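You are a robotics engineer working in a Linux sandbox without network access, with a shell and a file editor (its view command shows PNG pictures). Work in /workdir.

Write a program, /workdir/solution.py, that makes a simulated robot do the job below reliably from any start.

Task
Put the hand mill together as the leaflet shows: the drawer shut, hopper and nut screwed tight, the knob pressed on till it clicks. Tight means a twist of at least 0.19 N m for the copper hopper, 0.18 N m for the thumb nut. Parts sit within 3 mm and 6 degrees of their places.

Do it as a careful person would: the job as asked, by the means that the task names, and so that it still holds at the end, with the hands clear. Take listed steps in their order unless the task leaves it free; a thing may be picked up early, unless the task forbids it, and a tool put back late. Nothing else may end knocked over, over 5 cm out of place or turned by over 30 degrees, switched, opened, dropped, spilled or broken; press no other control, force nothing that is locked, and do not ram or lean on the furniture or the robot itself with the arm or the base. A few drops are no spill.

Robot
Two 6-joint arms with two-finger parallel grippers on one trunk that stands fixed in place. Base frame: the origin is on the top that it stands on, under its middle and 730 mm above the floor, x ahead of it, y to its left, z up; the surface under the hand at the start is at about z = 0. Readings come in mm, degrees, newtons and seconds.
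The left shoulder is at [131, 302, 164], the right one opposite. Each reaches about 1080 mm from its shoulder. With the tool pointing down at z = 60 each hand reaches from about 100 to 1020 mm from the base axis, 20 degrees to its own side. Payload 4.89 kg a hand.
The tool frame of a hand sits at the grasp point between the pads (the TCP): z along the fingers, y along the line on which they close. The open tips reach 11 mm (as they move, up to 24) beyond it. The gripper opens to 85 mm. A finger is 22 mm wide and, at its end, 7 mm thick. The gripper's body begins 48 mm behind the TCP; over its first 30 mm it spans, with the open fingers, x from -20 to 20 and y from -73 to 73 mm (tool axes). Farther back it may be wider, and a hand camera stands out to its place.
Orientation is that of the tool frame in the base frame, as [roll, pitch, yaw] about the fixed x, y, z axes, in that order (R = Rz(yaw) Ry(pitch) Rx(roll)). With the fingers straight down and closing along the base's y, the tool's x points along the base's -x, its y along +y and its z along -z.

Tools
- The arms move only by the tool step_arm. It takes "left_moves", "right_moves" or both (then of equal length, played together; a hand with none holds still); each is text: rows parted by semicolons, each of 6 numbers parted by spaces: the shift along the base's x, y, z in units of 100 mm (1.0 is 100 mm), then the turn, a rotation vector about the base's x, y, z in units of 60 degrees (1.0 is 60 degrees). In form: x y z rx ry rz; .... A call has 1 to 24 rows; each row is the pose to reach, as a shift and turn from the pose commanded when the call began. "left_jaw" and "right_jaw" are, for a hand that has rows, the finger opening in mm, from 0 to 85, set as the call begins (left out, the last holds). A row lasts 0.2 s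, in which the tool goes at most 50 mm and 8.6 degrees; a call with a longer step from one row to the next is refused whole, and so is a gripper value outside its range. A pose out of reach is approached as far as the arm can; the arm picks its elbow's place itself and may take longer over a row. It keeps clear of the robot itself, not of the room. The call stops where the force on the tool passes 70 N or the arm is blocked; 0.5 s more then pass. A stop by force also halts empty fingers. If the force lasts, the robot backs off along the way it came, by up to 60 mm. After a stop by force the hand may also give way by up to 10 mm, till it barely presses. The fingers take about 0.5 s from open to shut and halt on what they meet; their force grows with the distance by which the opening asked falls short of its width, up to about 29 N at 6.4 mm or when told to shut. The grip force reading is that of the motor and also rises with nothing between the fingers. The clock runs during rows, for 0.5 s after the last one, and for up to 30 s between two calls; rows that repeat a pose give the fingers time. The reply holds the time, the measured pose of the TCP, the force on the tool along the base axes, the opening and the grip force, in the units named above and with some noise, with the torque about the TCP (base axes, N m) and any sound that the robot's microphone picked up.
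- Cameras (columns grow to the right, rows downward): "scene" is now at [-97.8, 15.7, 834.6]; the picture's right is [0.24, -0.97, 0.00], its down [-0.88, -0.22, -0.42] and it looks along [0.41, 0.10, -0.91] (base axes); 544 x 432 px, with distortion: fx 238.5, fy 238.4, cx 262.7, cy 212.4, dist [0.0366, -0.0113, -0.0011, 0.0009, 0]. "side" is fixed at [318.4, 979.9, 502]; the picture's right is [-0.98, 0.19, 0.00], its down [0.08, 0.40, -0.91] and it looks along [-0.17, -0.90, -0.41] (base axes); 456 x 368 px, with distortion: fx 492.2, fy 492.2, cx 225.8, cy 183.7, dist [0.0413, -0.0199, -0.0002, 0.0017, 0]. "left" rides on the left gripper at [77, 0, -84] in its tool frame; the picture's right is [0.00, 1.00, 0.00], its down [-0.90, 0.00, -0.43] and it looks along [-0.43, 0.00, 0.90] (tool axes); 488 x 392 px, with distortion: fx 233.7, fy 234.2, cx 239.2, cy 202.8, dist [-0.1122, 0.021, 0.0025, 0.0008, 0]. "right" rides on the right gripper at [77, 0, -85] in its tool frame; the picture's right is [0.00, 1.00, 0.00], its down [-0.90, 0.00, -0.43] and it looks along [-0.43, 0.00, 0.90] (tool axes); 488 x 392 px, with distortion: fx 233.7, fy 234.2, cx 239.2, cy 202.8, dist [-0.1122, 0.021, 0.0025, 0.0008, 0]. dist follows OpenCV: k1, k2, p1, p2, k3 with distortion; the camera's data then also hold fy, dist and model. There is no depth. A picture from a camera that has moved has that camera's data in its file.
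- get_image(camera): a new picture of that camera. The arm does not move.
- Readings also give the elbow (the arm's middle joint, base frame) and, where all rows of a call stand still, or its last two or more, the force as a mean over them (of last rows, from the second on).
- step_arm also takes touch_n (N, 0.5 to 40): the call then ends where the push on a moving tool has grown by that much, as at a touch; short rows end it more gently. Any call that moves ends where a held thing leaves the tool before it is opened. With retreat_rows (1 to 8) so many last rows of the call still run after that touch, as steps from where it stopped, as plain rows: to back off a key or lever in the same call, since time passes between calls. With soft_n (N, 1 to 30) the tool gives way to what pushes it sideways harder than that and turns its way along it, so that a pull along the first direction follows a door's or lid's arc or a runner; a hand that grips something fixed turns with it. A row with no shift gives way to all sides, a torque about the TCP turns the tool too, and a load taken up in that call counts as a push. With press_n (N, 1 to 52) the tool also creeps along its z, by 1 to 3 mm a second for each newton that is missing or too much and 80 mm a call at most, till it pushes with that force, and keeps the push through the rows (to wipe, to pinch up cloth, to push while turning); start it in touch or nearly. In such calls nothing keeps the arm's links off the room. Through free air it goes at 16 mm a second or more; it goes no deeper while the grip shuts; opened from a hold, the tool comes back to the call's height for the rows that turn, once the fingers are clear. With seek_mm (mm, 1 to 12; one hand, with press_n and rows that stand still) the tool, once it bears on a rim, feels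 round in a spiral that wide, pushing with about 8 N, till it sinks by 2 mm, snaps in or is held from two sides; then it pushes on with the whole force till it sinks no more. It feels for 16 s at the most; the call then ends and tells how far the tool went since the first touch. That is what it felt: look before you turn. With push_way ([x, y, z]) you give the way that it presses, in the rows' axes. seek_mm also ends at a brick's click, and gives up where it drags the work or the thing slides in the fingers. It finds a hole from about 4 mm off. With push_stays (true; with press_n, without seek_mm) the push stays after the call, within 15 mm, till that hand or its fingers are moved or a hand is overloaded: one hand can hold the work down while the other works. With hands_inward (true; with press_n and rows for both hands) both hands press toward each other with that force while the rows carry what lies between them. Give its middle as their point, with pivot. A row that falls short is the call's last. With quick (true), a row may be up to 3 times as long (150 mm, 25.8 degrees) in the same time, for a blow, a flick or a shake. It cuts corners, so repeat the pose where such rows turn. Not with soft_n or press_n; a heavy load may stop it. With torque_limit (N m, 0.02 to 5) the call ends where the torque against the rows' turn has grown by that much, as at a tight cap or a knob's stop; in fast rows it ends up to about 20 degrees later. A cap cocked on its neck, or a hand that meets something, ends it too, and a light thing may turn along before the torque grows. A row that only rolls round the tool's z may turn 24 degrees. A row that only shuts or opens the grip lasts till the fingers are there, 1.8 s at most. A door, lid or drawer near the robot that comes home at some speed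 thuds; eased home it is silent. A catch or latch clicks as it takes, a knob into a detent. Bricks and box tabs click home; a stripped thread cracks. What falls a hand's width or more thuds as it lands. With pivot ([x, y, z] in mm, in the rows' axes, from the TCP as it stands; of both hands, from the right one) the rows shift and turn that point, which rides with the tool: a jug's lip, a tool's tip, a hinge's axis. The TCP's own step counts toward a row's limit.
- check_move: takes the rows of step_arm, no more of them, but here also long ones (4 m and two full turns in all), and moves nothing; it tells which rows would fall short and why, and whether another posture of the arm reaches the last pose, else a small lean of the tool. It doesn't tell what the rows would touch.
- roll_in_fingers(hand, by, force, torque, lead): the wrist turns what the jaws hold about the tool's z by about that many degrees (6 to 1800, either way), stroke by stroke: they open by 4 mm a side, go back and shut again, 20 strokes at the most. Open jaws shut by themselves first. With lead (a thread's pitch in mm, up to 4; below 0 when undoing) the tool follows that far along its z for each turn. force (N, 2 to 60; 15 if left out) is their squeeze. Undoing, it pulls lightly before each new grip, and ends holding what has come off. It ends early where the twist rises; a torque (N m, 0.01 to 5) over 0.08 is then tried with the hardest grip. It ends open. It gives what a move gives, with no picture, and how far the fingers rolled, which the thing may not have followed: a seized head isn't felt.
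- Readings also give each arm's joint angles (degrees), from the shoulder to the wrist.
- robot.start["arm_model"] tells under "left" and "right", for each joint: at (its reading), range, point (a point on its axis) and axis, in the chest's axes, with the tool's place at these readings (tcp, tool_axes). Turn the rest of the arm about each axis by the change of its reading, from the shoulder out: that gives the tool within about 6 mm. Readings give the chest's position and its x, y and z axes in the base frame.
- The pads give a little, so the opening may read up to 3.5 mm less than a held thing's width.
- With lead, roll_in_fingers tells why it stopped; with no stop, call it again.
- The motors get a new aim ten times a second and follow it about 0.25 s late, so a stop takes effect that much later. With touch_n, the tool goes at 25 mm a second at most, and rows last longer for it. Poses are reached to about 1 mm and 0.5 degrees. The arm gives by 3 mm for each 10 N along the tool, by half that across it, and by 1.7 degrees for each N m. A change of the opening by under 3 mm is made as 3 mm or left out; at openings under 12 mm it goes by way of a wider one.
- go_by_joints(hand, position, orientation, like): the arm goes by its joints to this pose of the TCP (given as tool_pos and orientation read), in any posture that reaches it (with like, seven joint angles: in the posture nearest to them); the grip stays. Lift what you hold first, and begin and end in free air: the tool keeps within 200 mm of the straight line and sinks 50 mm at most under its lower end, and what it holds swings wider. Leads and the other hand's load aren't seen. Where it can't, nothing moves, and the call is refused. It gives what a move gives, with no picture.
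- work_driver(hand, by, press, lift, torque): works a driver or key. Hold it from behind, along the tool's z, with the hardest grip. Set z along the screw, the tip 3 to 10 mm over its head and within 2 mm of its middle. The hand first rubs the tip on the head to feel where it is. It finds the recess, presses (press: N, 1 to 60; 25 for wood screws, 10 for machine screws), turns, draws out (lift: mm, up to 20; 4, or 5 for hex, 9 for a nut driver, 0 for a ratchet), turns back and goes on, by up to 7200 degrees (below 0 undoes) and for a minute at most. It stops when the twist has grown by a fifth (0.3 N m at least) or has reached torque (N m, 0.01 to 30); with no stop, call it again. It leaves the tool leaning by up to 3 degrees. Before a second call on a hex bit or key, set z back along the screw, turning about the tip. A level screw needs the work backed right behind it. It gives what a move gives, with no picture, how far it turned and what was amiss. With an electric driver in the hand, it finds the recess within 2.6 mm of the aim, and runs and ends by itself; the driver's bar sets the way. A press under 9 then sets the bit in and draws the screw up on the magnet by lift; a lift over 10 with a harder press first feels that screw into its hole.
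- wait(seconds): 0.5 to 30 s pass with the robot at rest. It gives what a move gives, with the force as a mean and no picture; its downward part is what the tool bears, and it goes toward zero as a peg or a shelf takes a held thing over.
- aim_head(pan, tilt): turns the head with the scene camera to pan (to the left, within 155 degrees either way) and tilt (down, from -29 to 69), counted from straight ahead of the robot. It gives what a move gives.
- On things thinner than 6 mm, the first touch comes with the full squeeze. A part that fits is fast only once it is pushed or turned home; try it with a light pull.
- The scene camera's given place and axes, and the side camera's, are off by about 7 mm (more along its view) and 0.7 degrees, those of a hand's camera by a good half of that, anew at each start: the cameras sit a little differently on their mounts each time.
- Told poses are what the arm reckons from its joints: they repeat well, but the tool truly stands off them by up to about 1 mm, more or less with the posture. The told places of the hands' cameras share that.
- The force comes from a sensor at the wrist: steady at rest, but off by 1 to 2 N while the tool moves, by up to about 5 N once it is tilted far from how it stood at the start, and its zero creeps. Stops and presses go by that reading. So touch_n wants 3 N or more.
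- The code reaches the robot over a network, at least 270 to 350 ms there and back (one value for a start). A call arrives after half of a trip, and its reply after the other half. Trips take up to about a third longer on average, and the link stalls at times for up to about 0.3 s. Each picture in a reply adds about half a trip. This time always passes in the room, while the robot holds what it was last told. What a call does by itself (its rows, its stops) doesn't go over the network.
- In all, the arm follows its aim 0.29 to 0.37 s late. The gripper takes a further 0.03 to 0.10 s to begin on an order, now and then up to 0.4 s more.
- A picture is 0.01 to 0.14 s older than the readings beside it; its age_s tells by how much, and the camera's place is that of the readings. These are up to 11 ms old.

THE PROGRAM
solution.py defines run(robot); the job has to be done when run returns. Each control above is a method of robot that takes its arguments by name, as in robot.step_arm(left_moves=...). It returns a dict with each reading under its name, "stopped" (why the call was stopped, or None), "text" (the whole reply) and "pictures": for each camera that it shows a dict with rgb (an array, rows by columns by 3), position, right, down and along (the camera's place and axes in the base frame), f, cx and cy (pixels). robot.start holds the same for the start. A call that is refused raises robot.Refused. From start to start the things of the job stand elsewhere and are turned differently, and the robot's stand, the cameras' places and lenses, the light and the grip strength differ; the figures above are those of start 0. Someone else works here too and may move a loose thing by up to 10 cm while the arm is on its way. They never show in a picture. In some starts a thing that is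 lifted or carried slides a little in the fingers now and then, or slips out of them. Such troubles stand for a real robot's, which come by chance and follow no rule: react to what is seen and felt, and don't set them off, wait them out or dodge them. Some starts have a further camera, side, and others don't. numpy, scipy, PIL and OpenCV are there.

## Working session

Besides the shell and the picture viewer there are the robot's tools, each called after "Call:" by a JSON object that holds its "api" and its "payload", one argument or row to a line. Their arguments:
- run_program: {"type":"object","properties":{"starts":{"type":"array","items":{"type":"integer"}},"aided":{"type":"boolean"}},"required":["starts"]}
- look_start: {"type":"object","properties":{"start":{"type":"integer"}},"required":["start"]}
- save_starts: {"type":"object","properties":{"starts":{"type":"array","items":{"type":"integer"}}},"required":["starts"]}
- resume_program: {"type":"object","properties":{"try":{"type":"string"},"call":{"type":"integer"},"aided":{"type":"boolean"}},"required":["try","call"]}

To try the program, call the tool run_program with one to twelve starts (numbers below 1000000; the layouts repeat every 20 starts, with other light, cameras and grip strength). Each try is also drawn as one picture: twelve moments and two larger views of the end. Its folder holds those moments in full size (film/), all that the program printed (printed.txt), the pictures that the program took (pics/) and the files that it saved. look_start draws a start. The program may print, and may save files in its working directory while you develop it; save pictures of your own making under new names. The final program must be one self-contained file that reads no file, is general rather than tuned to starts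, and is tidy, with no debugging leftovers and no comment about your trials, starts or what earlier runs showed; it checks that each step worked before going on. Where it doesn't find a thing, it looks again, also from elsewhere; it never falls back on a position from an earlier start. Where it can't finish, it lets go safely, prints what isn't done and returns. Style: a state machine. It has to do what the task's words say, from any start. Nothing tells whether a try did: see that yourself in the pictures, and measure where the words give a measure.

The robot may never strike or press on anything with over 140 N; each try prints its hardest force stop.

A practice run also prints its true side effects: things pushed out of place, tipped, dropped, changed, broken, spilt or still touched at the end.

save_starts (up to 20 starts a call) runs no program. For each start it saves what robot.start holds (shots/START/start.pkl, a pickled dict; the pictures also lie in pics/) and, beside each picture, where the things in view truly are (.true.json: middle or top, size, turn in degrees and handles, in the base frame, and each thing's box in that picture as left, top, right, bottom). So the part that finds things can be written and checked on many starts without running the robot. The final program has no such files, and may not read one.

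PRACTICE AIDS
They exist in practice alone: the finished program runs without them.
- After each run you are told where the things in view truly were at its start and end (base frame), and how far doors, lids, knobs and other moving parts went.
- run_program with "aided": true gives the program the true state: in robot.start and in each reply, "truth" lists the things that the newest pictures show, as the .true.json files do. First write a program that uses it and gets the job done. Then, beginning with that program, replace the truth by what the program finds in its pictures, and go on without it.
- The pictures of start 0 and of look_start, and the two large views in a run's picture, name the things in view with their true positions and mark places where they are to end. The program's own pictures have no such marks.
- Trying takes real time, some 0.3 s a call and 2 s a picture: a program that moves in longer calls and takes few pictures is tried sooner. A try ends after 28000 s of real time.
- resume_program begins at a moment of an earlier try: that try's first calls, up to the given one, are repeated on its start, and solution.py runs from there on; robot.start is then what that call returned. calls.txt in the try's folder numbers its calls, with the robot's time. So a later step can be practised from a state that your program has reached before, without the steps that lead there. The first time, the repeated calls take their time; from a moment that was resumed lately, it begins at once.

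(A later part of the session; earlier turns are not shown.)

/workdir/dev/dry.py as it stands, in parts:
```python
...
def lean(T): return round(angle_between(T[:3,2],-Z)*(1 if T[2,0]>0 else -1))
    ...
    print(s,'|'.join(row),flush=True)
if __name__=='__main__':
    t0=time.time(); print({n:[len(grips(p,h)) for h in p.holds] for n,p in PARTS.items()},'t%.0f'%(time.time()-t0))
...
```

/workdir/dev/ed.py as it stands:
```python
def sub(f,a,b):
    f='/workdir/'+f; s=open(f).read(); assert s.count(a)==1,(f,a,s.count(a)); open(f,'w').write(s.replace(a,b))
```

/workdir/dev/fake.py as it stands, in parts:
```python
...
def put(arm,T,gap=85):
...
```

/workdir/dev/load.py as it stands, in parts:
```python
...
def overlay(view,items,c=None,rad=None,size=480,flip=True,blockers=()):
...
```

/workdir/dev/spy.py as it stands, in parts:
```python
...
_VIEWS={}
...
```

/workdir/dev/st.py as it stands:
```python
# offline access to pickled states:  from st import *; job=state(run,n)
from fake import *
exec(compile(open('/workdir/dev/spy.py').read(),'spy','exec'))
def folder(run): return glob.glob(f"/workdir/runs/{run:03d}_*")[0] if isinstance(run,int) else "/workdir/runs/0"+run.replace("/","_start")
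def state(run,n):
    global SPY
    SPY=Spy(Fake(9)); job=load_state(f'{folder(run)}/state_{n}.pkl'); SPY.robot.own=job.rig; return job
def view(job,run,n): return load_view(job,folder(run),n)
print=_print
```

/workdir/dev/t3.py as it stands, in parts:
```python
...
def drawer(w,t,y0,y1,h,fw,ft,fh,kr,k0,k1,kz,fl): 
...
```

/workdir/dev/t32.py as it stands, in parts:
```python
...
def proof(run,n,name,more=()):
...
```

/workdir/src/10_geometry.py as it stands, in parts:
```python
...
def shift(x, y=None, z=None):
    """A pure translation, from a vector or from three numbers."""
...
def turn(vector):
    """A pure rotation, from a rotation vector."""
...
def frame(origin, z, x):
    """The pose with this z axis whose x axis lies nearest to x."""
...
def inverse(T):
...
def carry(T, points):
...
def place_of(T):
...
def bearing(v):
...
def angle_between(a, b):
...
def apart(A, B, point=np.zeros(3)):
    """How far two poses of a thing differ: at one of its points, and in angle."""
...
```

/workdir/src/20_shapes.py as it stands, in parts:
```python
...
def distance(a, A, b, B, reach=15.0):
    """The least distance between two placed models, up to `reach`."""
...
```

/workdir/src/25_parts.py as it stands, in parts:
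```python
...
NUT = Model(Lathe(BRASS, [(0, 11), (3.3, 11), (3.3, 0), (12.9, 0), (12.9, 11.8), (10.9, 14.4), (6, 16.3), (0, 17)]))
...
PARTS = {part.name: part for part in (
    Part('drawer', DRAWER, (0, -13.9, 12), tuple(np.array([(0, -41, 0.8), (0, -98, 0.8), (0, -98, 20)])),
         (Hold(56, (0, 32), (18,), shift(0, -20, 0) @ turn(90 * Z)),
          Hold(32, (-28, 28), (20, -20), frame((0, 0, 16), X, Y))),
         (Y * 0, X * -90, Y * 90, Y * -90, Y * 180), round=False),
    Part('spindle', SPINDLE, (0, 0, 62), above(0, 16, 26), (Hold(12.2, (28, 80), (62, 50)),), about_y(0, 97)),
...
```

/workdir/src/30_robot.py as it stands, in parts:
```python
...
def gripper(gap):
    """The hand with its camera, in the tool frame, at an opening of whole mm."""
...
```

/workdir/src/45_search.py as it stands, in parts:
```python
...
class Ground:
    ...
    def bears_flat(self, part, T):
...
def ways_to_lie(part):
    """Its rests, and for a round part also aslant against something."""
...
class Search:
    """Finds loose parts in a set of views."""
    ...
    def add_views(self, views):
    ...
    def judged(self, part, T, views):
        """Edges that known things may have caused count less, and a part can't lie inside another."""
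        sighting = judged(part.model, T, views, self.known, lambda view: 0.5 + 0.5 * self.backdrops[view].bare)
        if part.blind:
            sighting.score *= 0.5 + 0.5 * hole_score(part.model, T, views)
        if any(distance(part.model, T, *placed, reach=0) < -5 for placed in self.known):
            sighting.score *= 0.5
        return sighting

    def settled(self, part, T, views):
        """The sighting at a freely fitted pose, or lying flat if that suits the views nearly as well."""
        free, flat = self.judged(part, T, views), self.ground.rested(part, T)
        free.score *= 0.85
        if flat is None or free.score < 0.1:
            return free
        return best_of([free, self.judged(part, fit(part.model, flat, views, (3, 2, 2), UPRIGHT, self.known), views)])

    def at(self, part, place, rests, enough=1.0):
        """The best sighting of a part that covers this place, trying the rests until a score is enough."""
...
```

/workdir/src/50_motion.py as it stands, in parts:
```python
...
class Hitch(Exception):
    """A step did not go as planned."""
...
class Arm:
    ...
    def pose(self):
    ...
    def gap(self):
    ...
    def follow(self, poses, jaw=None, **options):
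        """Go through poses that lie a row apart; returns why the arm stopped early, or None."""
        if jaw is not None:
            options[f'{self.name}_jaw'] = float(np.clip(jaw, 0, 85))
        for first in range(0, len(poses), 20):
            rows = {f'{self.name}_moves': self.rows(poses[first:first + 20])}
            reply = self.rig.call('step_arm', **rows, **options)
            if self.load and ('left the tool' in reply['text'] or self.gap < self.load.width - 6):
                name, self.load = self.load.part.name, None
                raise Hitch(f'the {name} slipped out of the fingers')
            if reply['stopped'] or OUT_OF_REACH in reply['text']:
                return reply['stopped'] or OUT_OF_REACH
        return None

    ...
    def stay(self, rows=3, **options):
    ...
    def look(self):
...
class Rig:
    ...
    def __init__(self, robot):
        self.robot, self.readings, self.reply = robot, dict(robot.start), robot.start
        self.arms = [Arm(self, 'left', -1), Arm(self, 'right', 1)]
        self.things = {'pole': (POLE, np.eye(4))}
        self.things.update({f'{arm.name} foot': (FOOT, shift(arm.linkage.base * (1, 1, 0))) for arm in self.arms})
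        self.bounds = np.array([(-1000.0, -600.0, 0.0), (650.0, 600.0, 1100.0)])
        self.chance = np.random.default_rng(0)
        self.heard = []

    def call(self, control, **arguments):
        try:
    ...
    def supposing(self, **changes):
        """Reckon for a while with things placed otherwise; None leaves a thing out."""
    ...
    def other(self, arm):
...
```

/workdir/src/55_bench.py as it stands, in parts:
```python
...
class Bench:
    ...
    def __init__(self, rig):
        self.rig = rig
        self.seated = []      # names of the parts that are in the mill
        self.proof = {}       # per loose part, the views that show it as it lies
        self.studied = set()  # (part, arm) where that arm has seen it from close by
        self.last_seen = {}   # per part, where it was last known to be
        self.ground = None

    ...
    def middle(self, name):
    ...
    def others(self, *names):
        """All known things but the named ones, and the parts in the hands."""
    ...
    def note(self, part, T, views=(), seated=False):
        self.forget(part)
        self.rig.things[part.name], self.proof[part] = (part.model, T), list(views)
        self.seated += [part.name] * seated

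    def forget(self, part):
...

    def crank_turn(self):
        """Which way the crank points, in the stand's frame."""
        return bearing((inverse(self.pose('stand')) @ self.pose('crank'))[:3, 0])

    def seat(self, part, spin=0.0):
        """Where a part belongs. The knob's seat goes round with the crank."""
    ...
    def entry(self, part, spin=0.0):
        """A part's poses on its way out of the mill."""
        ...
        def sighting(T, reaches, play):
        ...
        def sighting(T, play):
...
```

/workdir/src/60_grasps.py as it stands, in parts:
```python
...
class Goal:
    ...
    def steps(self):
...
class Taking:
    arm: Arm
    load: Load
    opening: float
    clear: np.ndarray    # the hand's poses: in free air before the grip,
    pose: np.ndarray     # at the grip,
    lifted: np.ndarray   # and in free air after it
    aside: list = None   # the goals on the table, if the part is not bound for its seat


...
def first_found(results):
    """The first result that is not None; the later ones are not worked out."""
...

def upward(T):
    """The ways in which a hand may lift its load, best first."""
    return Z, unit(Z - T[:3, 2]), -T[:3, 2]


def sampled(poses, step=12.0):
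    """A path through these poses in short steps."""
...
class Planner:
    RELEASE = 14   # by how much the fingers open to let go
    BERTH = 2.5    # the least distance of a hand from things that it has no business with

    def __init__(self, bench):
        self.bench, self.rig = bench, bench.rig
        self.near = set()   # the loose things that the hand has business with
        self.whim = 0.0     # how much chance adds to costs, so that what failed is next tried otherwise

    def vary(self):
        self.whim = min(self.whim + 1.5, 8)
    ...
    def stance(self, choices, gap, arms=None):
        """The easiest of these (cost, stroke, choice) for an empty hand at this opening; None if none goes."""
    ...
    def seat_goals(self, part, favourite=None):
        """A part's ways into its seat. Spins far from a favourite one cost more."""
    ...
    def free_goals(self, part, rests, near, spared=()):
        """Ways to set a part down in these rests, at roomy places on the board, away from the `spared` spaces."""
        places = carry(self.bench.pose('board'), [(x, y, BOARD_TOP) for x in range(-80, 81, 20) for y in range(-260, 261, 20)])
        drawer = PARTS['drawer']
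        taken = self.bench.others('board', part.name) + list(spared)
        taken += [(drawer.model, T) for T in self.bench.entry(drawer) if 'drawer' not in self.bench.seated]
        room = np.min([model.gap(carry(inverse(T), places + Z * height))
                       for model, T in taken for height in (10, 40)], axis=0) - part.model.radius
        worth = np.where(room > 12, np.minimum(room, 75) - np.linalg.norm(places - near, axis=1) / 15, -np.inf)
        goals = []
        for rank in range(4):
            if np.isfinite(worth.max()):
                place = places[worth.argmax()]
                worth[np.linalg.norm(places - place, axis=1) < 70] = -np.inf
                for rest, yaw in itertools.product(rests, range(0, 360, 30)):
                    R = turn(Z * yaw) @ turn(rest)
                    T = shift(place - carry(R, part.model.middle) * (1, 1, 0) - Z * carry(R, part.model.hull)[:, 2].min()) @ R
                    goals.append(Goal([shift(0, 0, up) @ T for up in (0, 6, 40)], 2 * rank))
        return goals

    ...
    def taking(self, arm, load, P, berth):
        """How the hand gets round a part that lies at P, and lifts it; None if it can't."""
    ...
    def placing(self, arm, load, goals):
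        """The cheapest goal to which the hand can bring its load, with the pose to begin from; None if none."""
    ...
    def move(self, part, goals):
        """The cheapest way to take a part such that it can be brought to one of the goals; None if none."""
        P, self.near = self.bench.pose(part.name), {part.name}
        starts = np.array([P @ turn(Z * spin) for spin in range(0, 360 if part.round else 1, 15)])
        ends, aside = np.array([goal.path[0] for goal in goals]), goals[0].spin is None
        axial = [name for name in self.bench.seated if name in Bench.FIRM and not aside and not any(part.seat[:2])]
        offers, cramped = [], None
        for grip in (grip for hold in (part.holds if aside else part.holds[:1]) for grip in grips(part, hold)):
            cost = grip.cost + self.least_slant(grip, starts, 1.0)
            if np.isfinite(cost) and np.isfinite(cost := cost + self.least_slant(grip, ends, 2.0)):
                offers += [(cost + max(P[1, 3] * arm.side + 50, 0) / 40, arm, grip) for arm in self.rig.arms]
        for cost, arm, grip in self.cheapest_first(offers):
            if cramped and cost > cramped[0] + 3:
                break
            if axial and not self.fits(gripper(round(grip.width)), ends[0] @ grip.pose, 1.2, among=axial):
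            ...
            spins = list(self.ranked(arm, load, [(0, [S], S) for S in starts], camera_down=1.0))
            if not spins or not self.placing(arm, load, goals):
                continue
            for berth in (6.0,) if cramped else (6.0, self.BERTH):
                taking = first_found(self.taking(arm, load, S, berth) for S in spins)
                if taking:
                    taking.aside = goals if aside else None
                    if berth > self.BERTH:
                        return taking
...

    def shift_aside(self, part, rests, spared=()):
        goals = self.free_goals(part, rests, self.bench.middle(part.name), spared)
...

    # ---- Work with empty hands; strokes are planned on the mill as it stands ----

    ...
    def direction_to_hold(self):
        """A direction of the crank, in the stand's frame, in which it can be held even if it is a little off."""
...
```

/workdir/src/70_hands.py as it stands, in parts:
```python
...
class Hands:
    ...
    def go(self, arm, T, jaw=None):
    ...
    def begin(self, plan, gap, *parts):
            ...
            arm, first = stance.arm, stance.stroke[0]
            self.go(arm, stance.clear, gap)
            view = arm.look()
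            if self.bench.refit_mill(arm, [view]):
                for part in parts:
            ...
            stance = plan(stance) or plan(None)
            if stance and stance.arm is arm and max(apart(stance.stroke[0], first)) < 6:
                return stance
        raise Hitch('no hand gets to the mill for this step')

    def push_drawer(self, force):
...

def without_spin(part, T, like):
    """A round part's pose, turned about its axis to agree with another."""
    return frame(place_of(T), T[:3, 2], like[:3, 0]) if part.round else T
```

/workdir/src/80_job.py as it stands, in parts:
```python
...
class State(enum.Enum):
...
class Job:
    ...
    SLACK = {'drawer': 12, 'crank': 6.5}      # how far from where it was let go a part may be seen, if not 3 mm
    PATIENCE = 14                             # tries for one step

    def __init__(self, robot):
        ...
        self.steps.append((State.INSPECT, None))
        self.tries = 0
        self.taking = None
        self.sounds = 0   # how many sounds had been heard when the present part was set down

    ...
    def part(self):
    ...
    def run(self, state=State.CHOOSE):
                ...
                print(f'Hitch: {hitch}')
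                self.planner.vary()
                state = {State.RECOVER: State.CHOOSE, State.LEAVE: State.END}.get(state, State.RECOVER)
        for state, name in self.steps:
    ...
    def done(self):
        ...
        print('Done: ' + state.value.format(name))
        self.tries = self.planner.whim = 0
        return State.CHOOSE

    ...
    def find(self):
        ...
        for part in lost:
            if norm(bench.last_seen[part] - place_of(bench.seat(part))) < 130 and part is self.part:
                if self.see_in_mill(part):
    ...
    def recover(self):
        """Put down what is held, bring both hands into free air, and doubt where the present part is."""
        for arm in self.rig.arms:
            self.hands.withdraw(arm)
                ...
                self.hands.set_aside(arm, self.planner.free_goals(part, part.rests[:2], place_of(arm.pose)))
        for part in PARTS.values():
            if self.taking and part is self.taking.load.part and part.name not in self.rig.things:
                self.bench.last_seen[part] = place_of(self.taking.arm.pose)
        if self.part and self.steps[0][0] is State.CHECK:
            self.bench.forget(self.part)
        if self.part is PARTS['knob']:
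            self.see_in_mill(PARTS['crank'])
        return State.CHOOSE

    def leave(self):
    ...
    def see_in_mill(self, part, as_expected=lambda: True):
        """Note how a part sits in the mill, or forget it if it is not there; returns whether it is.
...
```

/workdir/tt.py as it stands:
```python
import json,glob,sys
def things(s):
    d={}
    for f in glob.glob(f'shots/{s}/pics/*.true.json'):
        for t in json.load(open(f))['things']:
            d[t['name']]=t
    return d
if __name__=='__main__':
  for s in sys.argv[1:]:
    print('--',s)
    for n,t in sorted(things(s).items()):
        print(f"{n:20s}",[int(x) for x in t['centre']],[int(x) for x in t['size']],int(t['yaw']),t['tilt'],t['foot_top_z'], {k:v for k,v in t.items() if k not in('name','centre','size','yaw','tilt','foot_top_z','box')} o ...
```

```bash
cd /workdir/dev; export OMP_NUM_THREADS=1 OPENBLAS_NUM_THREADS=1; cat > /tmp/e.py <<'E'
from ed import sub
s=open('/workdir/src/60_grasps.py').read()
a=s.index('    def shift_aside('); b=s.index('    # ---- Work with empty hands; strokes')
s=s[:a]+'''    def shift_aside(self, part, rests, spared=(), useful=lambda pose: True):
        """Take a part to set it down in one of these rests, at a pose that is `useful`; None if that can't be done."""
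        goals = self.free_goals(part, rests, self.bench.middle(part.name), spared)
        while goals and (taking := self.move(part, goals)):
            T = taking.goal.path[0]
            if useful(T):
                taking.goal.cost -= 20
                return taking
            goals = [goal for goal in goals if apart(without_spin(part, goal.path[0], T), T)[1] > 20]
        return None

    def advance(self, part, favourite, foresight):
        """Take a part for its seat, or else to set it down otherwise: with `foresight`, so that it can then be seated."""
        def ready(T):
            with self.rig.supposing(**{part.name: (part.model, T)}):
                return self.move(part, self.seat_goals(part, favourite))

        turned = (part.rests[1], -part.rests[1]) if part.round else part.rests[1:2]
        if not foresight:
            self.vary()
            return self.shift_aside(part, part.rests[:1]) or self.shift_aside(part, turned)
        return ready(self.bench.pose(part.name)) or first_found(
            self.shift_aside(part, rests, useful=ready) for rests in (part.rests[:1], turned))

    def clear_away(self, loose, space, margin):
        """Take one of the loose parts that lie within a margin of a space, the nearest first, to set it aside."""
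        gaps = {part: min(distance(*placed, *self.rig.things[part.name], reach=margin) for placed in space) for part in loose}
        nearest = sorted((part for part in loose if gaps[part] < margin), key=gaps.get)
        return first_found(self.shift_aside(part, part.rests[:1], space) for part in nearest)

    def next_move(self, part, favourite=None):
        """The next move that brings a part nearer to its seat, be it to clear its way; None if there is none."""
        loose = [other for other in PARTS.values()
                 if other is not part and other.name in self.rig.things and other.name not in self.bench.seated]
        path = [(part.model, T) for T in sampled(self.bench.entry(part), 25)]

        def moves():
            yield self.clear_away(loose, path, 4)
            for foresight in (True, False):
                yield self.advance(part, favourite, foresight)
                with self.rig.supposing(**{other.name: None for other in loose}):
                    wish = self.advance(part, favourite, foresight)
                if wish:
                    yield self.clear_away(loose, path + [(gripper(85), T) for T in (wish.pose, wish.clear, wish.lifted)], 40)

        return first_found(moves())

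'''+s[b:]
open('/workdir/src/60_grasps.py','w').write(s)
sub('src/60_grasps.py','''    aside: list = None   # the goals on the table, if the part is not bound for its seat
''','''    goal: Goal = None    # where the part can be brought in this grip
    aside: list = None   # all its goals on the table, if it is not bound for its seat
''')
sub('src/60_grasps.py','''            if not spins or not self.placing(arm, load, goals):
                continue
''','''            placing = spins and self.placing(arm, load, goals)
            if not placing:
                continue
''')
sub('src/60_grasps.py','''                    taking.aside = goals if aside else None
''','''                    taking.goal, taking.aside = placing[0], goals if aside else None
''')
sub('src/70_hands.py','''

def without_spin(part, T, like):
    """A round part's pose, turned about its axis to agree with another."""
    return frame(place_of(T), T[:3, 2], like[:3, 0]) if part.round else T
''','')
sub('src/60_grasps.py','''def upward(T):''','''def without_spin(part, T, like):
    """A round part's pose, turned about its axis to agree with another."""
    return frame(place_of(T), T[:3, 2], like[:3, 0]) if part.round else T


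def upward(T):''')
sub('src/80_job.py','PATIENCE = 14 ','PATIENCE = 20 ')
E
python3 - < /tmp/e.py; cat ../src/10_geometry.py | sed -n 20,98p; cat t36.py
```

```text
def unit(v):
    v = np.asarray(v, float)
    return v / np.maximum(np.linalg.norm(v, axis=-1, keepdims=True), 1e-12)


def norm(v):
    return float(np.linalg.norm(v))


def shift(x, y=None, z=None):
    """A pure translation, from a vector or from three numbers."""
    T = np.eye(4)
    T[:3, 3] = x if y is None else (x, y, z)
    return T


def turn(vector):
    """A pure rotation, from a rotation vector."""
    T = np.eye(4)
    T[:3, :3] = cv2.Rodrigues(np.radians(np.asarray(vector, float)))[0]
    return T


def turn_about(point, vector):
    return shift(point) @ turn(vector) @ shift(-np.asarray(point, float))


def turn_vector(T):
    return np.degrees(Rotation.from_matrix(T[:3, :3]).as_rotvec())


def frame(origin, z, x):
    """The pose with this z axis whose x axis lies nearest to x."""
    z = unit(z)
    y = np.cross(z, x)
    y = unit(y if norm(y) > 1e-6 else np.cross(z, np.roll(z, 1) + 0.1))
    T = shift(origin)
    T[:3, :3] = np.column_stack([np.cross(y, z), y, z])
    return T


def inverse(T):
    return np.linalg.inv(T)


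def carry(T, points):
    return np.asarray(points, float) @ T[:3, :3].T + T[:3, 3]


def place_of(T):
    return T[:3, 3].copy()


def heading(degrees):
    return np.array([np.cos(np.radians(degrees)), np.sin(np.radians(degrees)), 0.0])


def bearing(v):
    return float(np.degrees(np.arctan2(v[1], v[0])))


def angle_between(a, b):
    return float(np.degrees(np.arccos(np.clip(unit(a) @ unit(b), -1, 1))))


def wrapped(angle, period=360.0):
    return (angle + period / 2) % period - period / 2


def blend(A, B, share):
    """The pose that lies this share of the way from A to B."""
    T = turn(turn_vector(B @ inverse(A)) * share) @ A
    T[:3, 3] = A[:3, 3] + (B[:3, 3] - A[:3, 3]) * share
    return T


def apart(A, B, point=np.zeros(3)):
    """How far two poses of a thing differ: at one of its points, and in angle."""
    return norm(carry(A, point) - carry(B, point)), norm(turn_vector(A @ inverse(B)))
from dry import *
from st import *
for run,n,name in (('41/13',301,'nut'),('41/0',354,'crank')):
    job=state(run,n); t0=time.time(); tk=job.planner.next_move(PARTS[name],None)
    print(name,tk and (tk.arm.name,tk.load.part.name,tk.load.width,lean(tk.pose),tk.opening,bool(tk.aside),place_of(tk.load.hold).round(1)),round(time.time()-t0))
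```

```bash
cd /workdir/dev; export OMP_NUM_THREADS=1 OPENBLAS_NUM_THREADS=1; cat > t46.py <<'E'
from dry import *
from st import *
def cont(run,n,name,fix=None):
    job=state(run,n); b,pl=job.bench,job.planner; pl.whim=0; p=PARTS[name]; row=[]
    if fix: fix(job)
    for a in job.rig.arms: put(a,a.home); a.load=None
    fav=pl.direction_to_hold() if name=='crank' else None
    for k in range(7):
        t0=time.time(); tk=pl.next_move(p,fav)
        if tk is None: row.append('FAILED t%.0f'%(time.time()-t0)); break
        q=tk.load.part; b.forget(q)
        goal,clear=pl.placing(tk.arm,tk.load,tk.aside or pl.seat_goals(q,fav))
        b.note(q,goal.path[0] if tk.aside else b.seat(q,goal.spin),seated=not tk.aside)
        row.append('%s%s %s %d>%d t%.0f'%(q.name[:3],'(aside %s)'%b.middle(q.name)[:2].round() if tk.aside else '',tk.arm.name[0],lean(tk.pose),lean(goal.path[0]@inverse(tk.load.hold)),time.time()-t0))
        if not tk.aside: break
    print(run,n,'|'.join(row),flush=True)
if __name__=='__main__':
    cont('46/16',100,'spindle'); cont('46/16',132,'spindle'); cont('46/13',283,'nut'); cont('46/18',309,'nut'); cont('41/0',354,'crank'); cont('46/14',53,'drawer')
    cont('46/14',53,'drawer',lambda job: job.bench.note(PARTS['spindle'],shift(-19,0,0)@job.bench.pose('spindle')))
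E
timeout 550 python3 t46.py
```

```text
46/16 100 spi(aside [298. 273.]) l -26>-23 t12|spi l -37>60 t0
46/16 132 spi(aside [318. 273.]) l 4>3 t4|spi r -37>60 t1
46/13 283 bru(aside [ 378. -230.]) r 10>10 t3|nut l 50>50 t1
46/18 309 bru(aside [239. 101.]) r 10>10 t9|nut l -43>-40 t4
41/0 354 cra(aside [339. 322.]) l 0>0 t4|cra l 10>10 t0
46/14 53 hop(aside [329.  90.]) l 0>0 t40|hop(aside [329.  90.]) l 0>0 t32|hop(aside [329.  90.]) l 0>0 t32|hop(aside [329.  90.]) l 0>0 t33|hop(aside [329.  90.]) l 0>0 t34|hop(aside [329.  90.]) l 0>0 t33|hop(aside [329.  90.]) l 0>0 t33
46/14 53 dra l 0>0 t0
```

```bash
cd /workdir; grep -E "nut" runs/046_start18/log.txt | cut -c1-170 | head -40; python3 tt.py 18 | cut -c1-200
```

```text
    search {'drawer': 0.77, 'crank': 0.64, 'hopper': 0.66, 'brush': 0.71, 'lid': 0.49, 'ring': 0.73, 'knob': 0.65, 'collar': 0.5, 'nut': 0.46, 'spindle': 0.44}
    #45 note nut [161.4, -338.5, 12.6] err [2.4, -0.5, -2.4] tilt 7/39 sc 
[TAKE nut] #284 t 688 cpu 54
    #289 note nut [159.5, -338.6, 11.7] err [0.5, -0.6, -2.3] tilt 37/38 sc 0.70 0.69 0.65
Hitch: no hand can take the nut
[RECOVER nut] #289 t 708 cpu 62
[FIND nut] #289 t 708 cpu 62
    search {'nut': 0.52}
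    #296 note nut [161.0, -338.4, 12.4] err [2.0, -0.4, -1.6] tilt 6/38 sc 0.63 0.48
[TAKE nut] #296 t 726 cpu 62
    #302 note nut [161.3, -337.7, 12.4] err [2.3, 0.3, -1.6] tilt 21/38 sc 0.64 0.64 0.64
Hitch: no hand can take the nut
[RECOVER nut] #302 t 752 cpu 70
[FIND nut] #302 t 752 cpu 70
    search {'nut': 0.55}
    #309 note nut [161.1, -338.4, 13.4] err [2.1, -0.4, -0.6] tilt 3/38 sc 0.67 0.49
[TAKE nut] #309 t 770 cpu 71
[RECOVER nut] #317 t 794 cpu 80
[FIND nut] #318 t 796 cpu 80
    search {'nut': 0.51}
    #325 note nut [161.0, -338.5, 12.6] err [2.0, -0.5, -1.4] tilt 5/38 sc 0.62 0.49
[TAKE nut] #325 t 813 cpu 81
    #332 note nut [161.1, -338.1, 12.9] err [2.1, -0.1, -1.1] tilt 20/38 sc 0.63 0.57 0.30
Hitch: no hand can take the nut
[RECOVER nut] #332 t 839 cpu 89
[FIND nut] #332 t 839 cpu 89
    search {'nut': 0.49}
    #340 note nut [161.1, -338.4, 11.7] err [2.1, -0.4, -2.3] tilt 15/38 sc 0.60 0.44
[TAKE nut] #340 t 860 cpu 90
    #346 note nut [161.2, -338.0, 13.0] err [2.2, 0.0, -1.0] tilt 25/38 sc 0.65 0.66 0.66
Hitch: no hand can take the nut
[RECOVER nut] #346 t 882 cpu 94
[FIND nut] #346 t 882 cpu 94
    search {'nut': 0.47}
    #354 note nut [160.7, -338.6, 11.9] err [1.7, -0.6, -2.1] tilt 6/38 sc 0.30 0.55 0.53
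[TAKE nut] #354 t 905 cpu 96
[RECOVER nut] #363 t 933 cpu 101
[FIND nut] #364 t 935 cpu 101
    search {'nut': 0.48}
    #372 note nut [159.5, -338.8, 13.9] err [0.5, -0.8, -0.1] tilt 46/38 sc 0.34 0.58 0.58
-- 18
blue board           [300, -100, 6] [620, 260, 12] -90 0 [0.0, 12.0] 
cone spindle         [399, 208, 67] [32, 32, 110] -70 0 [12.0, 122.0] 
copper hopper        [389, 107, 42] [58, 58, 60] 177 0 [12.0, 72.0] 
crank knob           [187, -260, 28] [28, 28, 32] 65 0 [12.0, 44.0] 
grinding ring        [272, 174, 24] [45, 45, 24] -80 0 [12.0, 36.0] 
hand mill leaflet    [578, -336, 133] [420, 193, 265] -90 0 [0.0, 265.0] 
hand mill stand      [300, -100, 50] [160, 170, 76] -90 0 [12.0, 88.0] 
hopper lid           [437, -303, 19] [58, 58, 18] -79 26 [-5.0, 42.0] 
lunch jar leaflet    [577, 120, 133] [420, 193, 265] -90 0 [0.0, 265.0] 
mill brush           [240, -368, 51] [19, 19, 77] -90 0 [12.0, 89.0] 
mill crank           [295, -273, 23] [98, 22, 21] -90 0 [12.0, 33.0] 
setting collar       [438, -374, 13] [32, 32, 10] 30 33 [-3.0, 29.0] 
spice drawer         [252, 50, 30] [62, 116, 35] -90 0 [12.0, 47.0] 
thumb nut            [159, -338, 15] [26, 26, 17] -101 39 [-2.0, 31.0] 
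```

```bash
cd /workdir/dev; export OMP_NUM_THREADS=1 OPENBLAS_NUM_THREADS=1; cat > t47.py <<'E'
from why import *
import st, load as L
p=PARTS['nut']; ims=[]
for run,n in (('46/18',289),('46/18',302),('46/18',332),('46/18',346),('46/18',296),('46/14',45)):
    st._VIEWS.clear(); job=state(run,n); b=job.bench
    ks=[k for k in range(n-8,n+1) if glob.glob(f'{folder(run)}/view_{k}.pkl')] if run=='46/18' else [v.key[1] for v in b.proof[p]]
    V=[view(job,run,k) for k in ks][-4:]; c=np.array([159,-338,13.] if run=='46/18' else (111,-180,14.))
    S=Search(b.ground,b.others('nut')); S.add_views(V)
    s=S.at(p,c,ways_to_lie(p)); T=s.pose; H=carry(T,p.model.hull)
    print(run,n,ks,'%.2f'%s.score,carry(T,p.model.middle),'tilt %.0f dir %.0f'%(angle_between(T[:3,2],Z),bearing(T[:3,2])),'table %.1f board %.1f'%(H[:,2].min(),distance(p.model,T,*job.rig.things['board'])))
    ims.append(np.vstack([overlay(v,[(p.model,T)],rad=28,size=240) for v in (V*3)[:3]]))
cv2.imwrite('/workdir/pics/o.png',np.hstack(ims))
E
python3 t47.py
```

```text
46/18 289 [284, 286, 289] 0.51 [ 159.4  -338.55   11.93] tilt 38 dir 178 table -2.4 board -2.0
46/18 302 [294, 296, 299, 302] 0.52 [ 159.49 -338.4    13.83] tilt 42 dir 179 table -0.9 board -0.1
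46/18 332 [325, 328, 330, 332] 0.45 [ 159.42 -338.62   13.99] tilt 40 dir 178 table -0.6 board -0.1
46/18 346 [340, 343, 346] 0.52 [ 159.43 -338.42   14.56] tilt 41 dir -178 table -0.1 board 0.2
46/18 296 [289, 292, 294, 296] 0.57 [ 159.81 -338.75   12.93] tilt 37 dir 178 table -1.4 board -1.6Traceback (most recent call last):
  File "/workdir/dev/t47.py", line 5, in <module>
    st._VIEWS.clear(); job=state(run,n); b=job.bench
                           ~~~~~^^^^^^^
  File "/workdir/dev/st.py", line 7, in state
    SPY=Spy(Fake(9)); job=load_state(f'{folder(run)}/state_{n}.pkl'); SPY.robot.own=job.rig; return job
                          ~~~~~~~~~~^^^^^^^^^^^^^^^^^^^^^^^^^^^^^^^^
  File "spy", line 63, in load_state
FileNotFoundError: [Errno 2] No such file or directory: '/workdir/runs/046_start14/state_45.pkl'
```

View /workdir/pics/o.png

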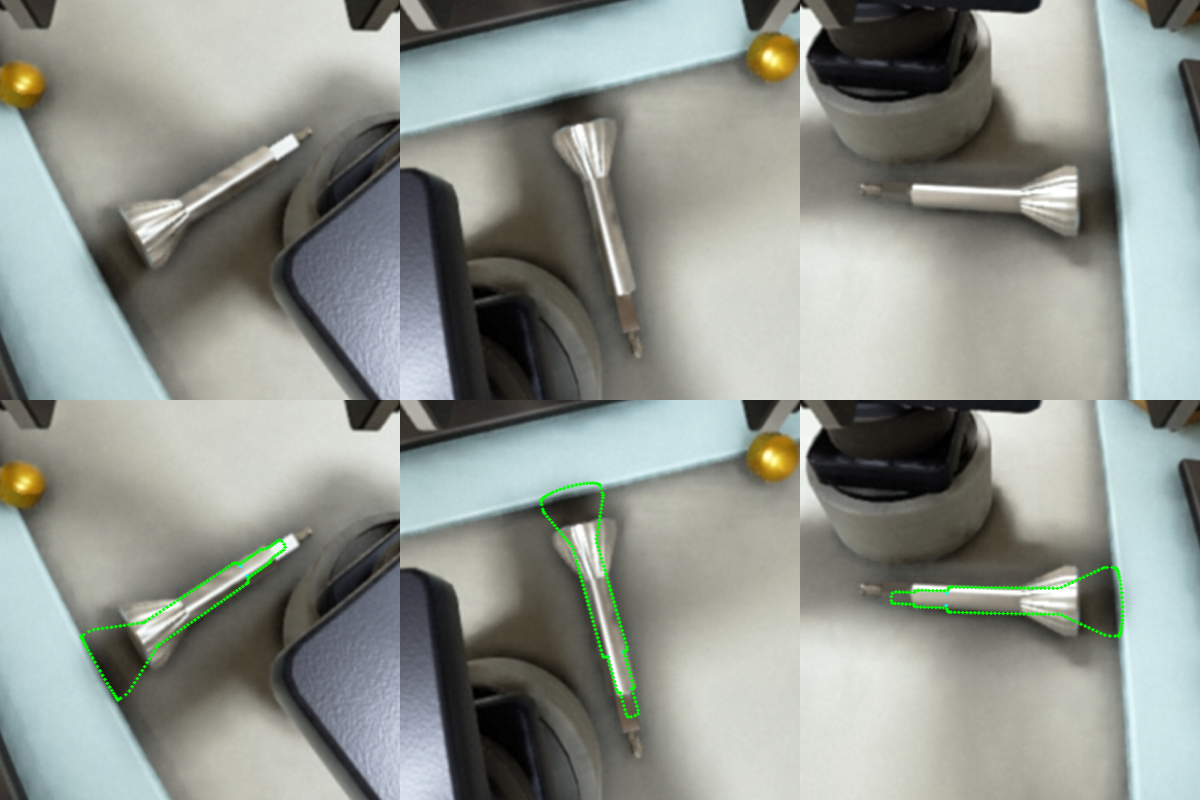

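```bash
cd /workdir/dev; export OMP_NUM_THREADS=1 OPENBLAS_NUM_THREADS=1; cat > /tmp/e.py <<'E'
from ed import sub
sub('src/45_search.py','''        if any(distance(part.model, T, *placed, reach=0) < -5 for placed in self.known):
            sighting.score *= 0.5
        return sighting
''','''        sighting.score *= np.interp(min(distance(part.model, T, *placed, reach=0) for placed in self.known), (-6, -1.5), (0.5, 1))
        return sighting
''')
sub('src/45_search.py','''        free.score *= 0.85
''','''        free.score *= 0.85
        free.pose = shift(0, 0, max(-carry(T, part.model.hull)[:, 2].min(), 0)) @ T
''')
sub('src/60_grasps.py','''        taken = self.bench.others('board', part.name) + list(spared)
        taken += [(drawer.model, T) for T in self.bench.entry(drawer) if 'drawer' not in self.bench.seated]
        room = np.min([model.gap(carry(inverse(T), places + Z * height))
                       for model, T in taken for height in (10, 40)], axis=0) - part.model.radius
''','''        taken = self.bench.others('board', part.name)
        taken += [(drawer.model, T) for T in self.bench.entry(drawer) if 'drawer' not in self.bench.seated]
        room = np.min([model.gap(carry(inverse(T), places + Z * height)) - part.model.radius - margin
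                       for spaces, margin in ((taken, 0), (spared, self.NEARBY))
                       for model, T in spaces for height in (10, 40, 70)], axis=0)
''')
sub('src/60_grasps.py','''    BERTH = 2.5 ''','''    NEARBY = 40    # a loose part as near as this to a hand's way may be what bars it
    BERTH = 2.5 ''')
sub('src/60_grasps.py','''                    yield self.clear_away(loose, path + [(gripper(85), T) for T in (wish.pose, wish.clear, wish.lifted)], 40)
''','''                    hands = [(gripper(85), T) for T in (wish.pose, wish.clear, wish.lifted)]
                    yield self.clear_away(loose, path + hands, self.NEARBY)
''')
sub('src/60_grasps.py','''        return ready(self.bench.pose(part.name)) or first_found(
            self.shift_aside(part, rests, useful=ready) for rests in (part.rests[:1], turned))
''','''        T = self.bench.pose(part.name)
        askew = part.blind and not self.bench.ground.bears_flat(part, T)   # its tilt is then not known well enough
        return (None if askew else ready(T)) or first_found(
            self.shift_aside(part, rests, useful=ready) for rests in (part.rests[:1], turned))
''')
E
python3 - < /tmp/e.py; sed -i "s/,('46\/14',45)/,('46\/14',53)/" t47.py; python3 t47.py; cat > t48.py <<'E'
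from t46 import *
def true_nut(job):
    T=turn(Y*-39); job.bench.note(PARTS['nut'],shift(np.array([159.4,-338.4,14.4])-carry(T,NUT.middle))@T)
cont('46/18',309,'nut',true_nut); cont('46/14',53,'drawer')
E
timeout 500 python3 t48.py
```

```text
46/18 289 [284, 286, 289] 0.51 [ 159.39 -338.53   14.6 ] tilt 41 dir 179 table 0.0 board 0.4
46/18 302 [294, 296, 299, 302] 0.52 [ 159.49 -338.4    14.74] tilt 42 dir 179 table 0.0 board 0.5
46/18 332 [325, 328, 330, 332] 0.45 [ 159.42 -338.62   14.55] tilt 40 dir 178 table 0.0 board 0.3
46/18 346 [340, 343, 346] 0.52 [ 159.43 -338.42   14.62] tilt 41 dir -178 table 0.0 board 0.3
46/18 296 [289, 292, 294, 296] 0.56 [ 159.81 -338.75   14.34] tilt 37 dir 178 table 0.0 board -0.5
46/14 53 [32, 34, 42, 17] 0.48 [ 111.58 -179.24   15.  ] tilt 47 dir -179 table 0.0 board -0.5
46/18 309 kno(aside [219.  81.]) r 10>10 t4|nut(aside [ 300. -279.]) r 48>-10 t2|nut r 30>-60 t1
46/14 53 hop(aside [ 329. -190.]) l 0>0 t41|dra(aside [169. 170.]) l 0>0 t32|dra(aside [169. 170.]) l 0>0 t31|dra(aside [229. 130.]) l 0>0 t27|rin(aside [ 209. -190.]) l 0>0 t38|dra(aside [229. 170.]) l 0>0 t47|dra(aside [229. 170.]) l 0>0 t46
```

```bash
cd /workdir; grep -n "knob is not to be seen" -B16 -A12 runs/046_start15/log.txt | cut -c1-200; grep -n "knob is not to be seen" -B4 -A3 runs/046_start10/log.txt | cut -c1-200
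```

```text
212-    bring spin 0.0 lean 0 gap 27.5
213-      #389 step_arm right {'touch_n': 4} at [192.1, 125.9, 216.0] F [0.6, 0.4, -0.3]: stopped in row 6 (right hand): the force on the tool changed by as muc | 
214-    #389 feel short 10.1
215-      #394 step_arm right {'touch_n': 4} at [193.6, 125.9, 215.5] F [0.1, 1.4, 1.5]: stopped in row 8 (right hand): the force on the tool changed by as muc | 
216-    #394 feel short 9.6
217-      #397 step_arm right {'touch_n': 4} at [192.1, 126.7, 206.4] F [1.0, 0.3, 0.5]: stopped in row 12 (right hand): the force on the tool changed by as mu | 
218-    #397 feel short 0.5
219-    #397 note knob [192.0, 126.7, 188.6] seated off 1.4
220-[CHECK knob] #399 t 1069 cpu 86
221-    #400 mill right True [212.6, 50.1] 104.3 err [0.1, -0.2, -0.3] tilt 0/0 yaw 0.3 sc 0.82
222-    #400 note knob [192.5, 124.9, 188.6] seated off 1.0 err [-0.5, -0.1, -1.4] tilt 0/0 sc 0.73 0.73 0.73
223-Done: put the knob in
224-[PRESS knob] #400 t 1069 cpu 87
225-      #402 step_arm left {'left_jaw': 0.0} at [192.3, 125.3, 302.2] F [0.6, -1.5, -0.3]: None | gap 0.0 grip 28.0
226-    #403 mill left True [213.0, 50.3] 104.3 err [0.6, 0.1, -0.3] tilt 0/0 yaw 0.3 sc 0.73
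227-    #403 NOT in mill knob sc 0.09 0.10 0.10
228:Hitch: the knob is not to be seen in the mill
229-[RECOVER knob] #403 t 1078 cpu 87
230-    #404 mill left True [213.0, 50.2] 104.3 err [0.6, -0.1, -0.3] tilt 0/0 yaw 0.3 sc 0.72
231-    #404 note crank [203.1, 86.8, 173.6] seated off 0.0 err [0.1, 0.8, -0.4] tilt 1/0 yaw 0.2 sc 0.30 0.32 0.32
232-[PRESS knob] #404 t 1078 cpu 88
233-      #405 step_arm left {'left_jaw': 0.0} at [193.1, 124.7, 301.8] F [0.3, -1.6, -0.1]: None | gap 0.0 grip 27.4
234-    #406 mill left True [211.7, 51.1] 104.3 err [-0.7, 0.8, -0.3] tilt 0/0 yaw 0.3 sc 0.74
235-    #406 note knob [191.4, 126.3, 188.6] seated off 0.5 err [-1.6, 1.3, -1.4] tilt 0/0 sc 0.25 0.22 0.25
236-      #411 step_arm left {'touch_n': 4} at [191.1, 126.2, 228.6] F [0.4, -1.7, 1.1]: stopped in row 5 (left hand): the force on the tool changed by as much | 
237-    #411 feel short 0.7
238-      #413 step_arm left {'press_n': 20} at [191.5, 126.4, 225.6] F [-1.9, 4.9, 19.0]: None | heard: snap
239-    #416 mill left True [212.0, 50.5] 104.3 err [-0.5, 0.2, -0.3] tilt 0/0 yaw 0.3 sc 0.75
240-    #416 note knob [191.8, 125.3, 188.6] seated off 0.7 err [-0.2, 0.3, 0.6] tilt 0/0 sc 0.37 0.37 0.37
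219-[PRESS knob] #390 t 998 cpu 63
220-      #391 step_arm right {'right_jaw': 0.0} at [330.6, -81.4, 302.5] F [0.1, -0.1, 0.2]: None | gap 0.0 grip 25.8
221-    #392 mill right True [407.8, -74.0] -172.6 err [-0.1, -1.1, -0.3] tilt 0/0 yaw 0.4 sc 0.66
222-    #392 NOT in mill knob sc 0.09 0.08 0.08
223:Hitch: the knob is not to be seen in the mill
224-[RECOVER knob] #392 t 1001 cpu 63
225-    #393 mill right True [408.0, -74.0] -172.6 err [0.1, -1.1, -0.3] tilt 0/0 yaw 0.4 sc 0.67
226-    #393 note crank [370.2, -77.6, 174.0] seated off 0.6 err [0.2, -0.6, 0.0] tilt 1/0 yaw -1.7 sc 0.34 0.30 0.30
227-[PRESS knob] #393 t 1001 cpu 65
228-      #394 step_arm right {'right_jaw': 0.0} at [330.8, -83.3, 303.4] F [0.3, 0.3, 0.0]: None | gap 0.0 grip 26.0
229-    #395 mill right True [408.4, -73.7] -172.5 err [0.4, -0.9, -0.3] tilt 0/0 yaw 0.5 sc 0.69
230-    #395 NOT in mill knob sc 0.08 0.06 0.06
231:Hitch: the knob is not to be seen in the mill
232-[RECOVER knob] #395 t 1005 cpu 65
233-    #396 mill right True [408.3, -73.8] -172.5 err [0.4, -0.9, -0.3] tilt 0/0 yaw 0.5 sc 0.68
234-    #396 note crank [370.5, -77.5, 174.0] seated off 0.6 err [0.5, -0.5, -0.0] tilt 1/0 yaw -1.3 sc 0.18 0.25 0.25
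235-[PRESS knob] #396 t 1005 cpu 66
236-      #397 step_arm right {'right_jaw': 0.0} at [332.0, -82.3, 303.2] F [0.0, 0.5, 0.0]: None | gap 0.0 grip 26.0
237-    #398 mill right True [408.2, -73.9] -172.5 err [0.3, -1.0, -0.3] tilt 0/0 yaw 0.5 sc 0.68
238-    #398 NOT in mill knob sc 0.08 0.06 0.06
239:Hitch: the knob is not to be seen in the mill
240-[RECOVER knob] #398 t 1008 cpu 66
241-    #399 mill right True [408.3, -73.8] -172.6 err [0.3, -0.9, -0.3] tilt 0/0 yaw 0.4 sc 0.68
242-    #399 note crank [370.5, -77.4, 173.9] seated off 0.6 err [0.5, -0.4, -0.1] tilt 1/0 yaw -1.5 sc 0.25 0.25 0.25
```

```bash
cd /workdir; grep -h "roll_in" runs/046_start7/log.txt runs/046_start15/log.txt | cut -c1-520; tail -30 runs/046_start7/printed.txt | cut -c1-300
```

```text
      #204 roll_in_fingers left {'by': 600, 'lead': 2, 'torque': 0.26} at [264.5, 53.7, 142.8] F [-0.5, 0.6, 0.2]: None | fingers rolled: 600.0 / strokes: 5
      #205 roll_in_fingers left {'by': 600, 'lead': 2, 'torque': 0.26} at [264.6, 54.0, 140.1] F [-0.2, 0.0, 0.2]: the twist at the wrist rose to the torque asked for | fingers rolled: 471.0 / strokes: 6 / stopped: the twist at the wrist rose to the torque asked for
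      #355 roll_in_fingers right {'by': 1000, 'lead': 1, 'torque': 0.25} at [265.5, 54.1, 200.4] F [-0.5, -0.1, -1.2]: None | fingers rolled: 1000.0 / strokes: 7
      #356 roll_in_fingers right {'by': 1000, 'lead': 1, 'torque': 0.25} at [265.1, 54.5, 197.8] F [-0.4, -0.5, -1.4]: None | fingers rolled: 940.0 / strokes: 6
      #357 roll_in_fingers right {'by': 1000, 'lead': 1, 'torque': 0.25} at [265.1, 54.5, 196.8] F [0.2, -0.2, -1.2]: the twist at the wrist rose to the torque asked for | fingers rolled: 259.0 / strokes: 4 / stopped: the twist at the wrist rose to the torque asked for
      #187 roll_in_fingers left {'by': 600, 'lead': 2, 'torque': 0.26} at [212.6, 51.2, 142.6] F [-0.1, -1.1, -0.4]: None | fingers rolled: 600.0 / strokes: 5
      #188 roll_in_fingers left {'by': 600, 'lead': 2, 'torque': 0.26} at [212.4, 50.3, 140.1] F [-0.1, -0.7, -0.5]: the twist at the wrist rose to the torque asked for | fingers rolled: 469.0 / strokes: 6 / stopped: the twist at the wrist rose to the torque asked for
      #339 roll_in_fingers right {'by': 1000, 'lead': 1, 'torque': 0.25} at [214.4, 49.9, 200.4] F [-0.4, 0.3, -0.1]: None | fingers rolled: 1000.0 / strokes: 7
      #340 roll_in_fingers right {'by': 1000, 'lead': 1, 'torque': 0.25} at [214.4, 50.5, 197.3] F [0.7, 0.7, -0.1]: None | fingers rolled: 960.0 / strokes: 6
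      #341 roll_in_fingers right {'by': 1000, 'lead': 1, 'torque': 0.25} at [213.3, 51.0, 196.1] F [1.3, 0.1, -0.3]: the twist at the wrist rose to the torque asked for | fingers rolled: 230.0 / strokes: 4 / stopped: the twist at the wrist rose to the torque asked for
END #528 t 1308 cpu 91
```

```bash
cd /workdir/dev; export OMP_NUM_THREADS=1 OPENBLAS_NUM_THREADS=1; cat > /tmp/e.py <<'E'
from ed import sub
sub('src/70_hands.py','''            self.go(arm, stance.clear, gap)
            view = arm.look()
''','''            self.go(arm, stance.clear, max(gap, 60))
            view = arm.look()
''')
sub('src/70_hands.py','''max(apart(stance.stroke[0], first)) < 6:
                return stance
''','''max(apart(stance.stroke[0], first)) < 6:
                arm.stay(2, jaw=gap)
                return stance
''')
sub('src/50_motion.py','''                name, self.load = self.load.part.name, None
                raise Hitch(f'the {name} slipped out of the fingers')
''','''                part, self.load = self.load.part, None
                self.rig.last_seen[part] = place_of(self.pose)
                raise Hitch(f'the {part.name} slipped out of the fingers')
''')
sub('src/50_motion.py','''        self.heard = []
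''','''        self.heard = []
        self.last_seen = {}   # per part, where it was last known to be
''')
s=open('/workdir/src/55_bench.py').read()
s=s.replace("        self.last_seen = {}   # per part, where it was last known to be\n","").replace('self.last_seen','self.rig.last_seen')
open('/workdir/src/55_bench.py','w').write(s)
sub('src/80_job.py','''        """Put down what is held, bring both hands into free air, and doubt where the present part is."""
''','''        """Put down what is held, bring both hands into free air, and doubt where the things at hand are."""
        bench, taking, self.taking = self.bench, self.taking, None
''')
sub('src/80_job.py','''        for part in PARTS.values():
            if self.taking and part is self.taking.load.part and part.name not in self.rig.things:
                self.bench.last_seen[part] = place_of(self.taking.arm.pose)
        if self.part and self.steps[0][0] is State.CHECK:
            self.bench.forget(self.part)
        if self.part is PARTS['knob']:
            self.see_in_mill(PARTS['crank'])
        return State.CHOOSE
''','''        for part in PARTS.values():
            if part.name not in bench.seated and (self.hitches % 4 == 0 or taking and part is taking.load.part):
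                bench.forget(part)
        for part in [PARTS['crank']] * (self.part is PARTS['knob']) + [self.part]:
            if part and part.name in bench.seated:
                self.see_in_mill(part)
        return State.CHOOSE
''')
sub('src/80_job.py','''                self.planner.vary()
                state = {''','''                self.hitches += 1
                self.planner.vary()
                state = {''')
sub('src/80_job.py','''        self.tries = 0
        self.taking = None
''','''        self.tries = self.hitches = 0   # in the present step
        self.taking = None
''')
sub('src/80_job.py','''        self.tries = self.planner.whim = 0
''','''        self.tries = self.hitches = self.planner.whim = 0
''')
sub('src/80_job.py','bench.last_seen[part]','self.rig.last_seen[part]')
E
python3 - < /tmp/e.py; grep -n "last_seen" ../src/*
```

```text
../src/50_motion.py:65:                self.rig.last_seen[part] = place_of(self.pose)
../src/50_motion.py:136:        self.last_seen = {}   # per part, where it was last known to be
../src/55_bench.py:59:            self.rig.last_seen[part] = self.middle(part.name)
../src/55_bench.py:184:            for part in [part for part in parts if part in self.rig.last_seen]:
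../src/55_bench.py:185:                yield self.look_around(self.rig.last_seen[part] * (1, 1, 0) + 20 * Z, 310)
../src/80_job.py:86:            if norm(self.rig.last_seen[part] - place_of(bench.seat(part))) < 130 and part is self.part:
```

```bash
cd /workdir/dev; export OMP_NUM_THREADS=1 OPENBLAS_NUM_THREADS=1; cat > /tmp/e.py <<'E'
from ed import sub
sub('src/55_bench.py','''        self.forget(part)
        self.rig.things[part.name], self.proof[part]''','''        self.forget(part)
        self.rig.things.pop(f'unseen {part.name}', None)
        self.rig.things[part.name], self.proof[part]''')
sub('src/55_bench.py','''    def crank_turn(self):''','''    def doubt(self, part):
        """Have a part looked for anew. Till it is found, the arms keep clear of where it was."""
        if part.name in self.rig.things:
            self.rig.things[f'unseen {part.name}'] = self.rig.things[part.name]
            self.forget(part)

    def crank_turn(self):''')
sub('src/55_bench.py','''            for part in [part for part in parts if part in self.rig.last_seen]:
''','''            for part in [part for part in parts if part in self.rig.last_seen and len(parts) < 3]:
''')
sub('src/80_job.py','''taking and part is taking.load.part):
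                bench.forget(part)
''','''taking and part is taking.load.part):
                bench.doubt(part)
''')
E
python3 - < /tmp/e.py; cd ..; grep -n "finds no way" -B12 -A14 runs/046_start40/log.txt | cut -c1-200; grep -h Hitch runs/046_start{40,7,29,10,15,45,42}/log.txt | sort | uniq -c
```

```text
215-    #388 mill left True [311.4, 102.7] -90.5 err [0.4, -0.2, -0.2] tilt 0/0 yaw 0.5 sc 0.75
216-    #388 note crank [310.4, 64.9, 174.2] seated off 0.1 err [0.4, 0.9, 0.2] tilt 0/0 yaw -0.4 sc 0.53 0.55 0.55
217-Done: turn the crank to its place
218-[TAKE knob] #388 t 982 cpu 75
219-    plan ('knob', 'right', 'lean', -51, 'open', 50, '')
220-    #395 note knob [139.1, -169.6, 13.2] err [0.1, 0.4, -0.8] tilt 81/81 sc 0.60 0.60 0.58
221-[TAKE knob] #395 t 1007 cpu 80
222-    plan ('knob', 'right', 'lean', -51, 'open', 50, '')
223-    #399 refit knob True err [0.2, 0.4, -0.8] tilt 81/81 sc 0.61
224-      #404 step_arm right {'right_jaw': 0.0} at [123.3, -167.1, 29.8] F [-1.1, -0.4, -1.8]: None | gap 27.6 grip 37.6
225-    #405 take True gap 27.6
226-[SET knob] #405 t 1036 cpu 84
227:Hitch: the right arm finds no way
228-[RECOVER knob] #405 t 1036 cpu 91
229-    #411 load knob moved [2.6, 0.1] err [-0.3, -0.6, -1.6] tilt 1/1 sc 0.53 0.75
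230-    bring spin None lean 30 gap 27.6
231-      #414 step_arm right {'touch_n': 4} at [307.7, -77.7, 47.3] F [0.2, 1.3, 2.4]: stopped in row 6 (right hand): the force on the tool changed by as muc | 
232-    #414 feel short -0.5
233-    #414 note knob [294.1, -77.6, 27.0]
234-    #417 mill right True [310.7, 103.0] -90.6 err [-0.3, 0.2, -0.2] tilt 0/0 yaw 0.4 sc 0.70
235-    #417 NOT in mill crank sc 0.00 0.00 0.00
236-    #423 mill right True [311.1, 102.0] -90.4 err [0.1, -0.8, -0.2] tilt 0/0 yaw 0.6 sc 0.72
237-    #423 note crank [310.2, 64.1, 173.9] seated off 0.1 err [0.2, 0.1, -0.1] tilt 0/0 yaw -0.2 sc 0.58 0.59 0.59
238-[FIND knob] #423 t 1078 cpu 97
239-    search {'knob': 0.83}
240-    #430 note knob [294.1, -77.5, 27.6] err [-0.9, -0.5, -0.4] tilt 0/0 sc 0.82 0.83
241-[TAKE knob] #430 t 1099 cpu 97
      4 Hitch: the knob is not to be seen in the mill
      1 Hitch: the right arm finds no way
```

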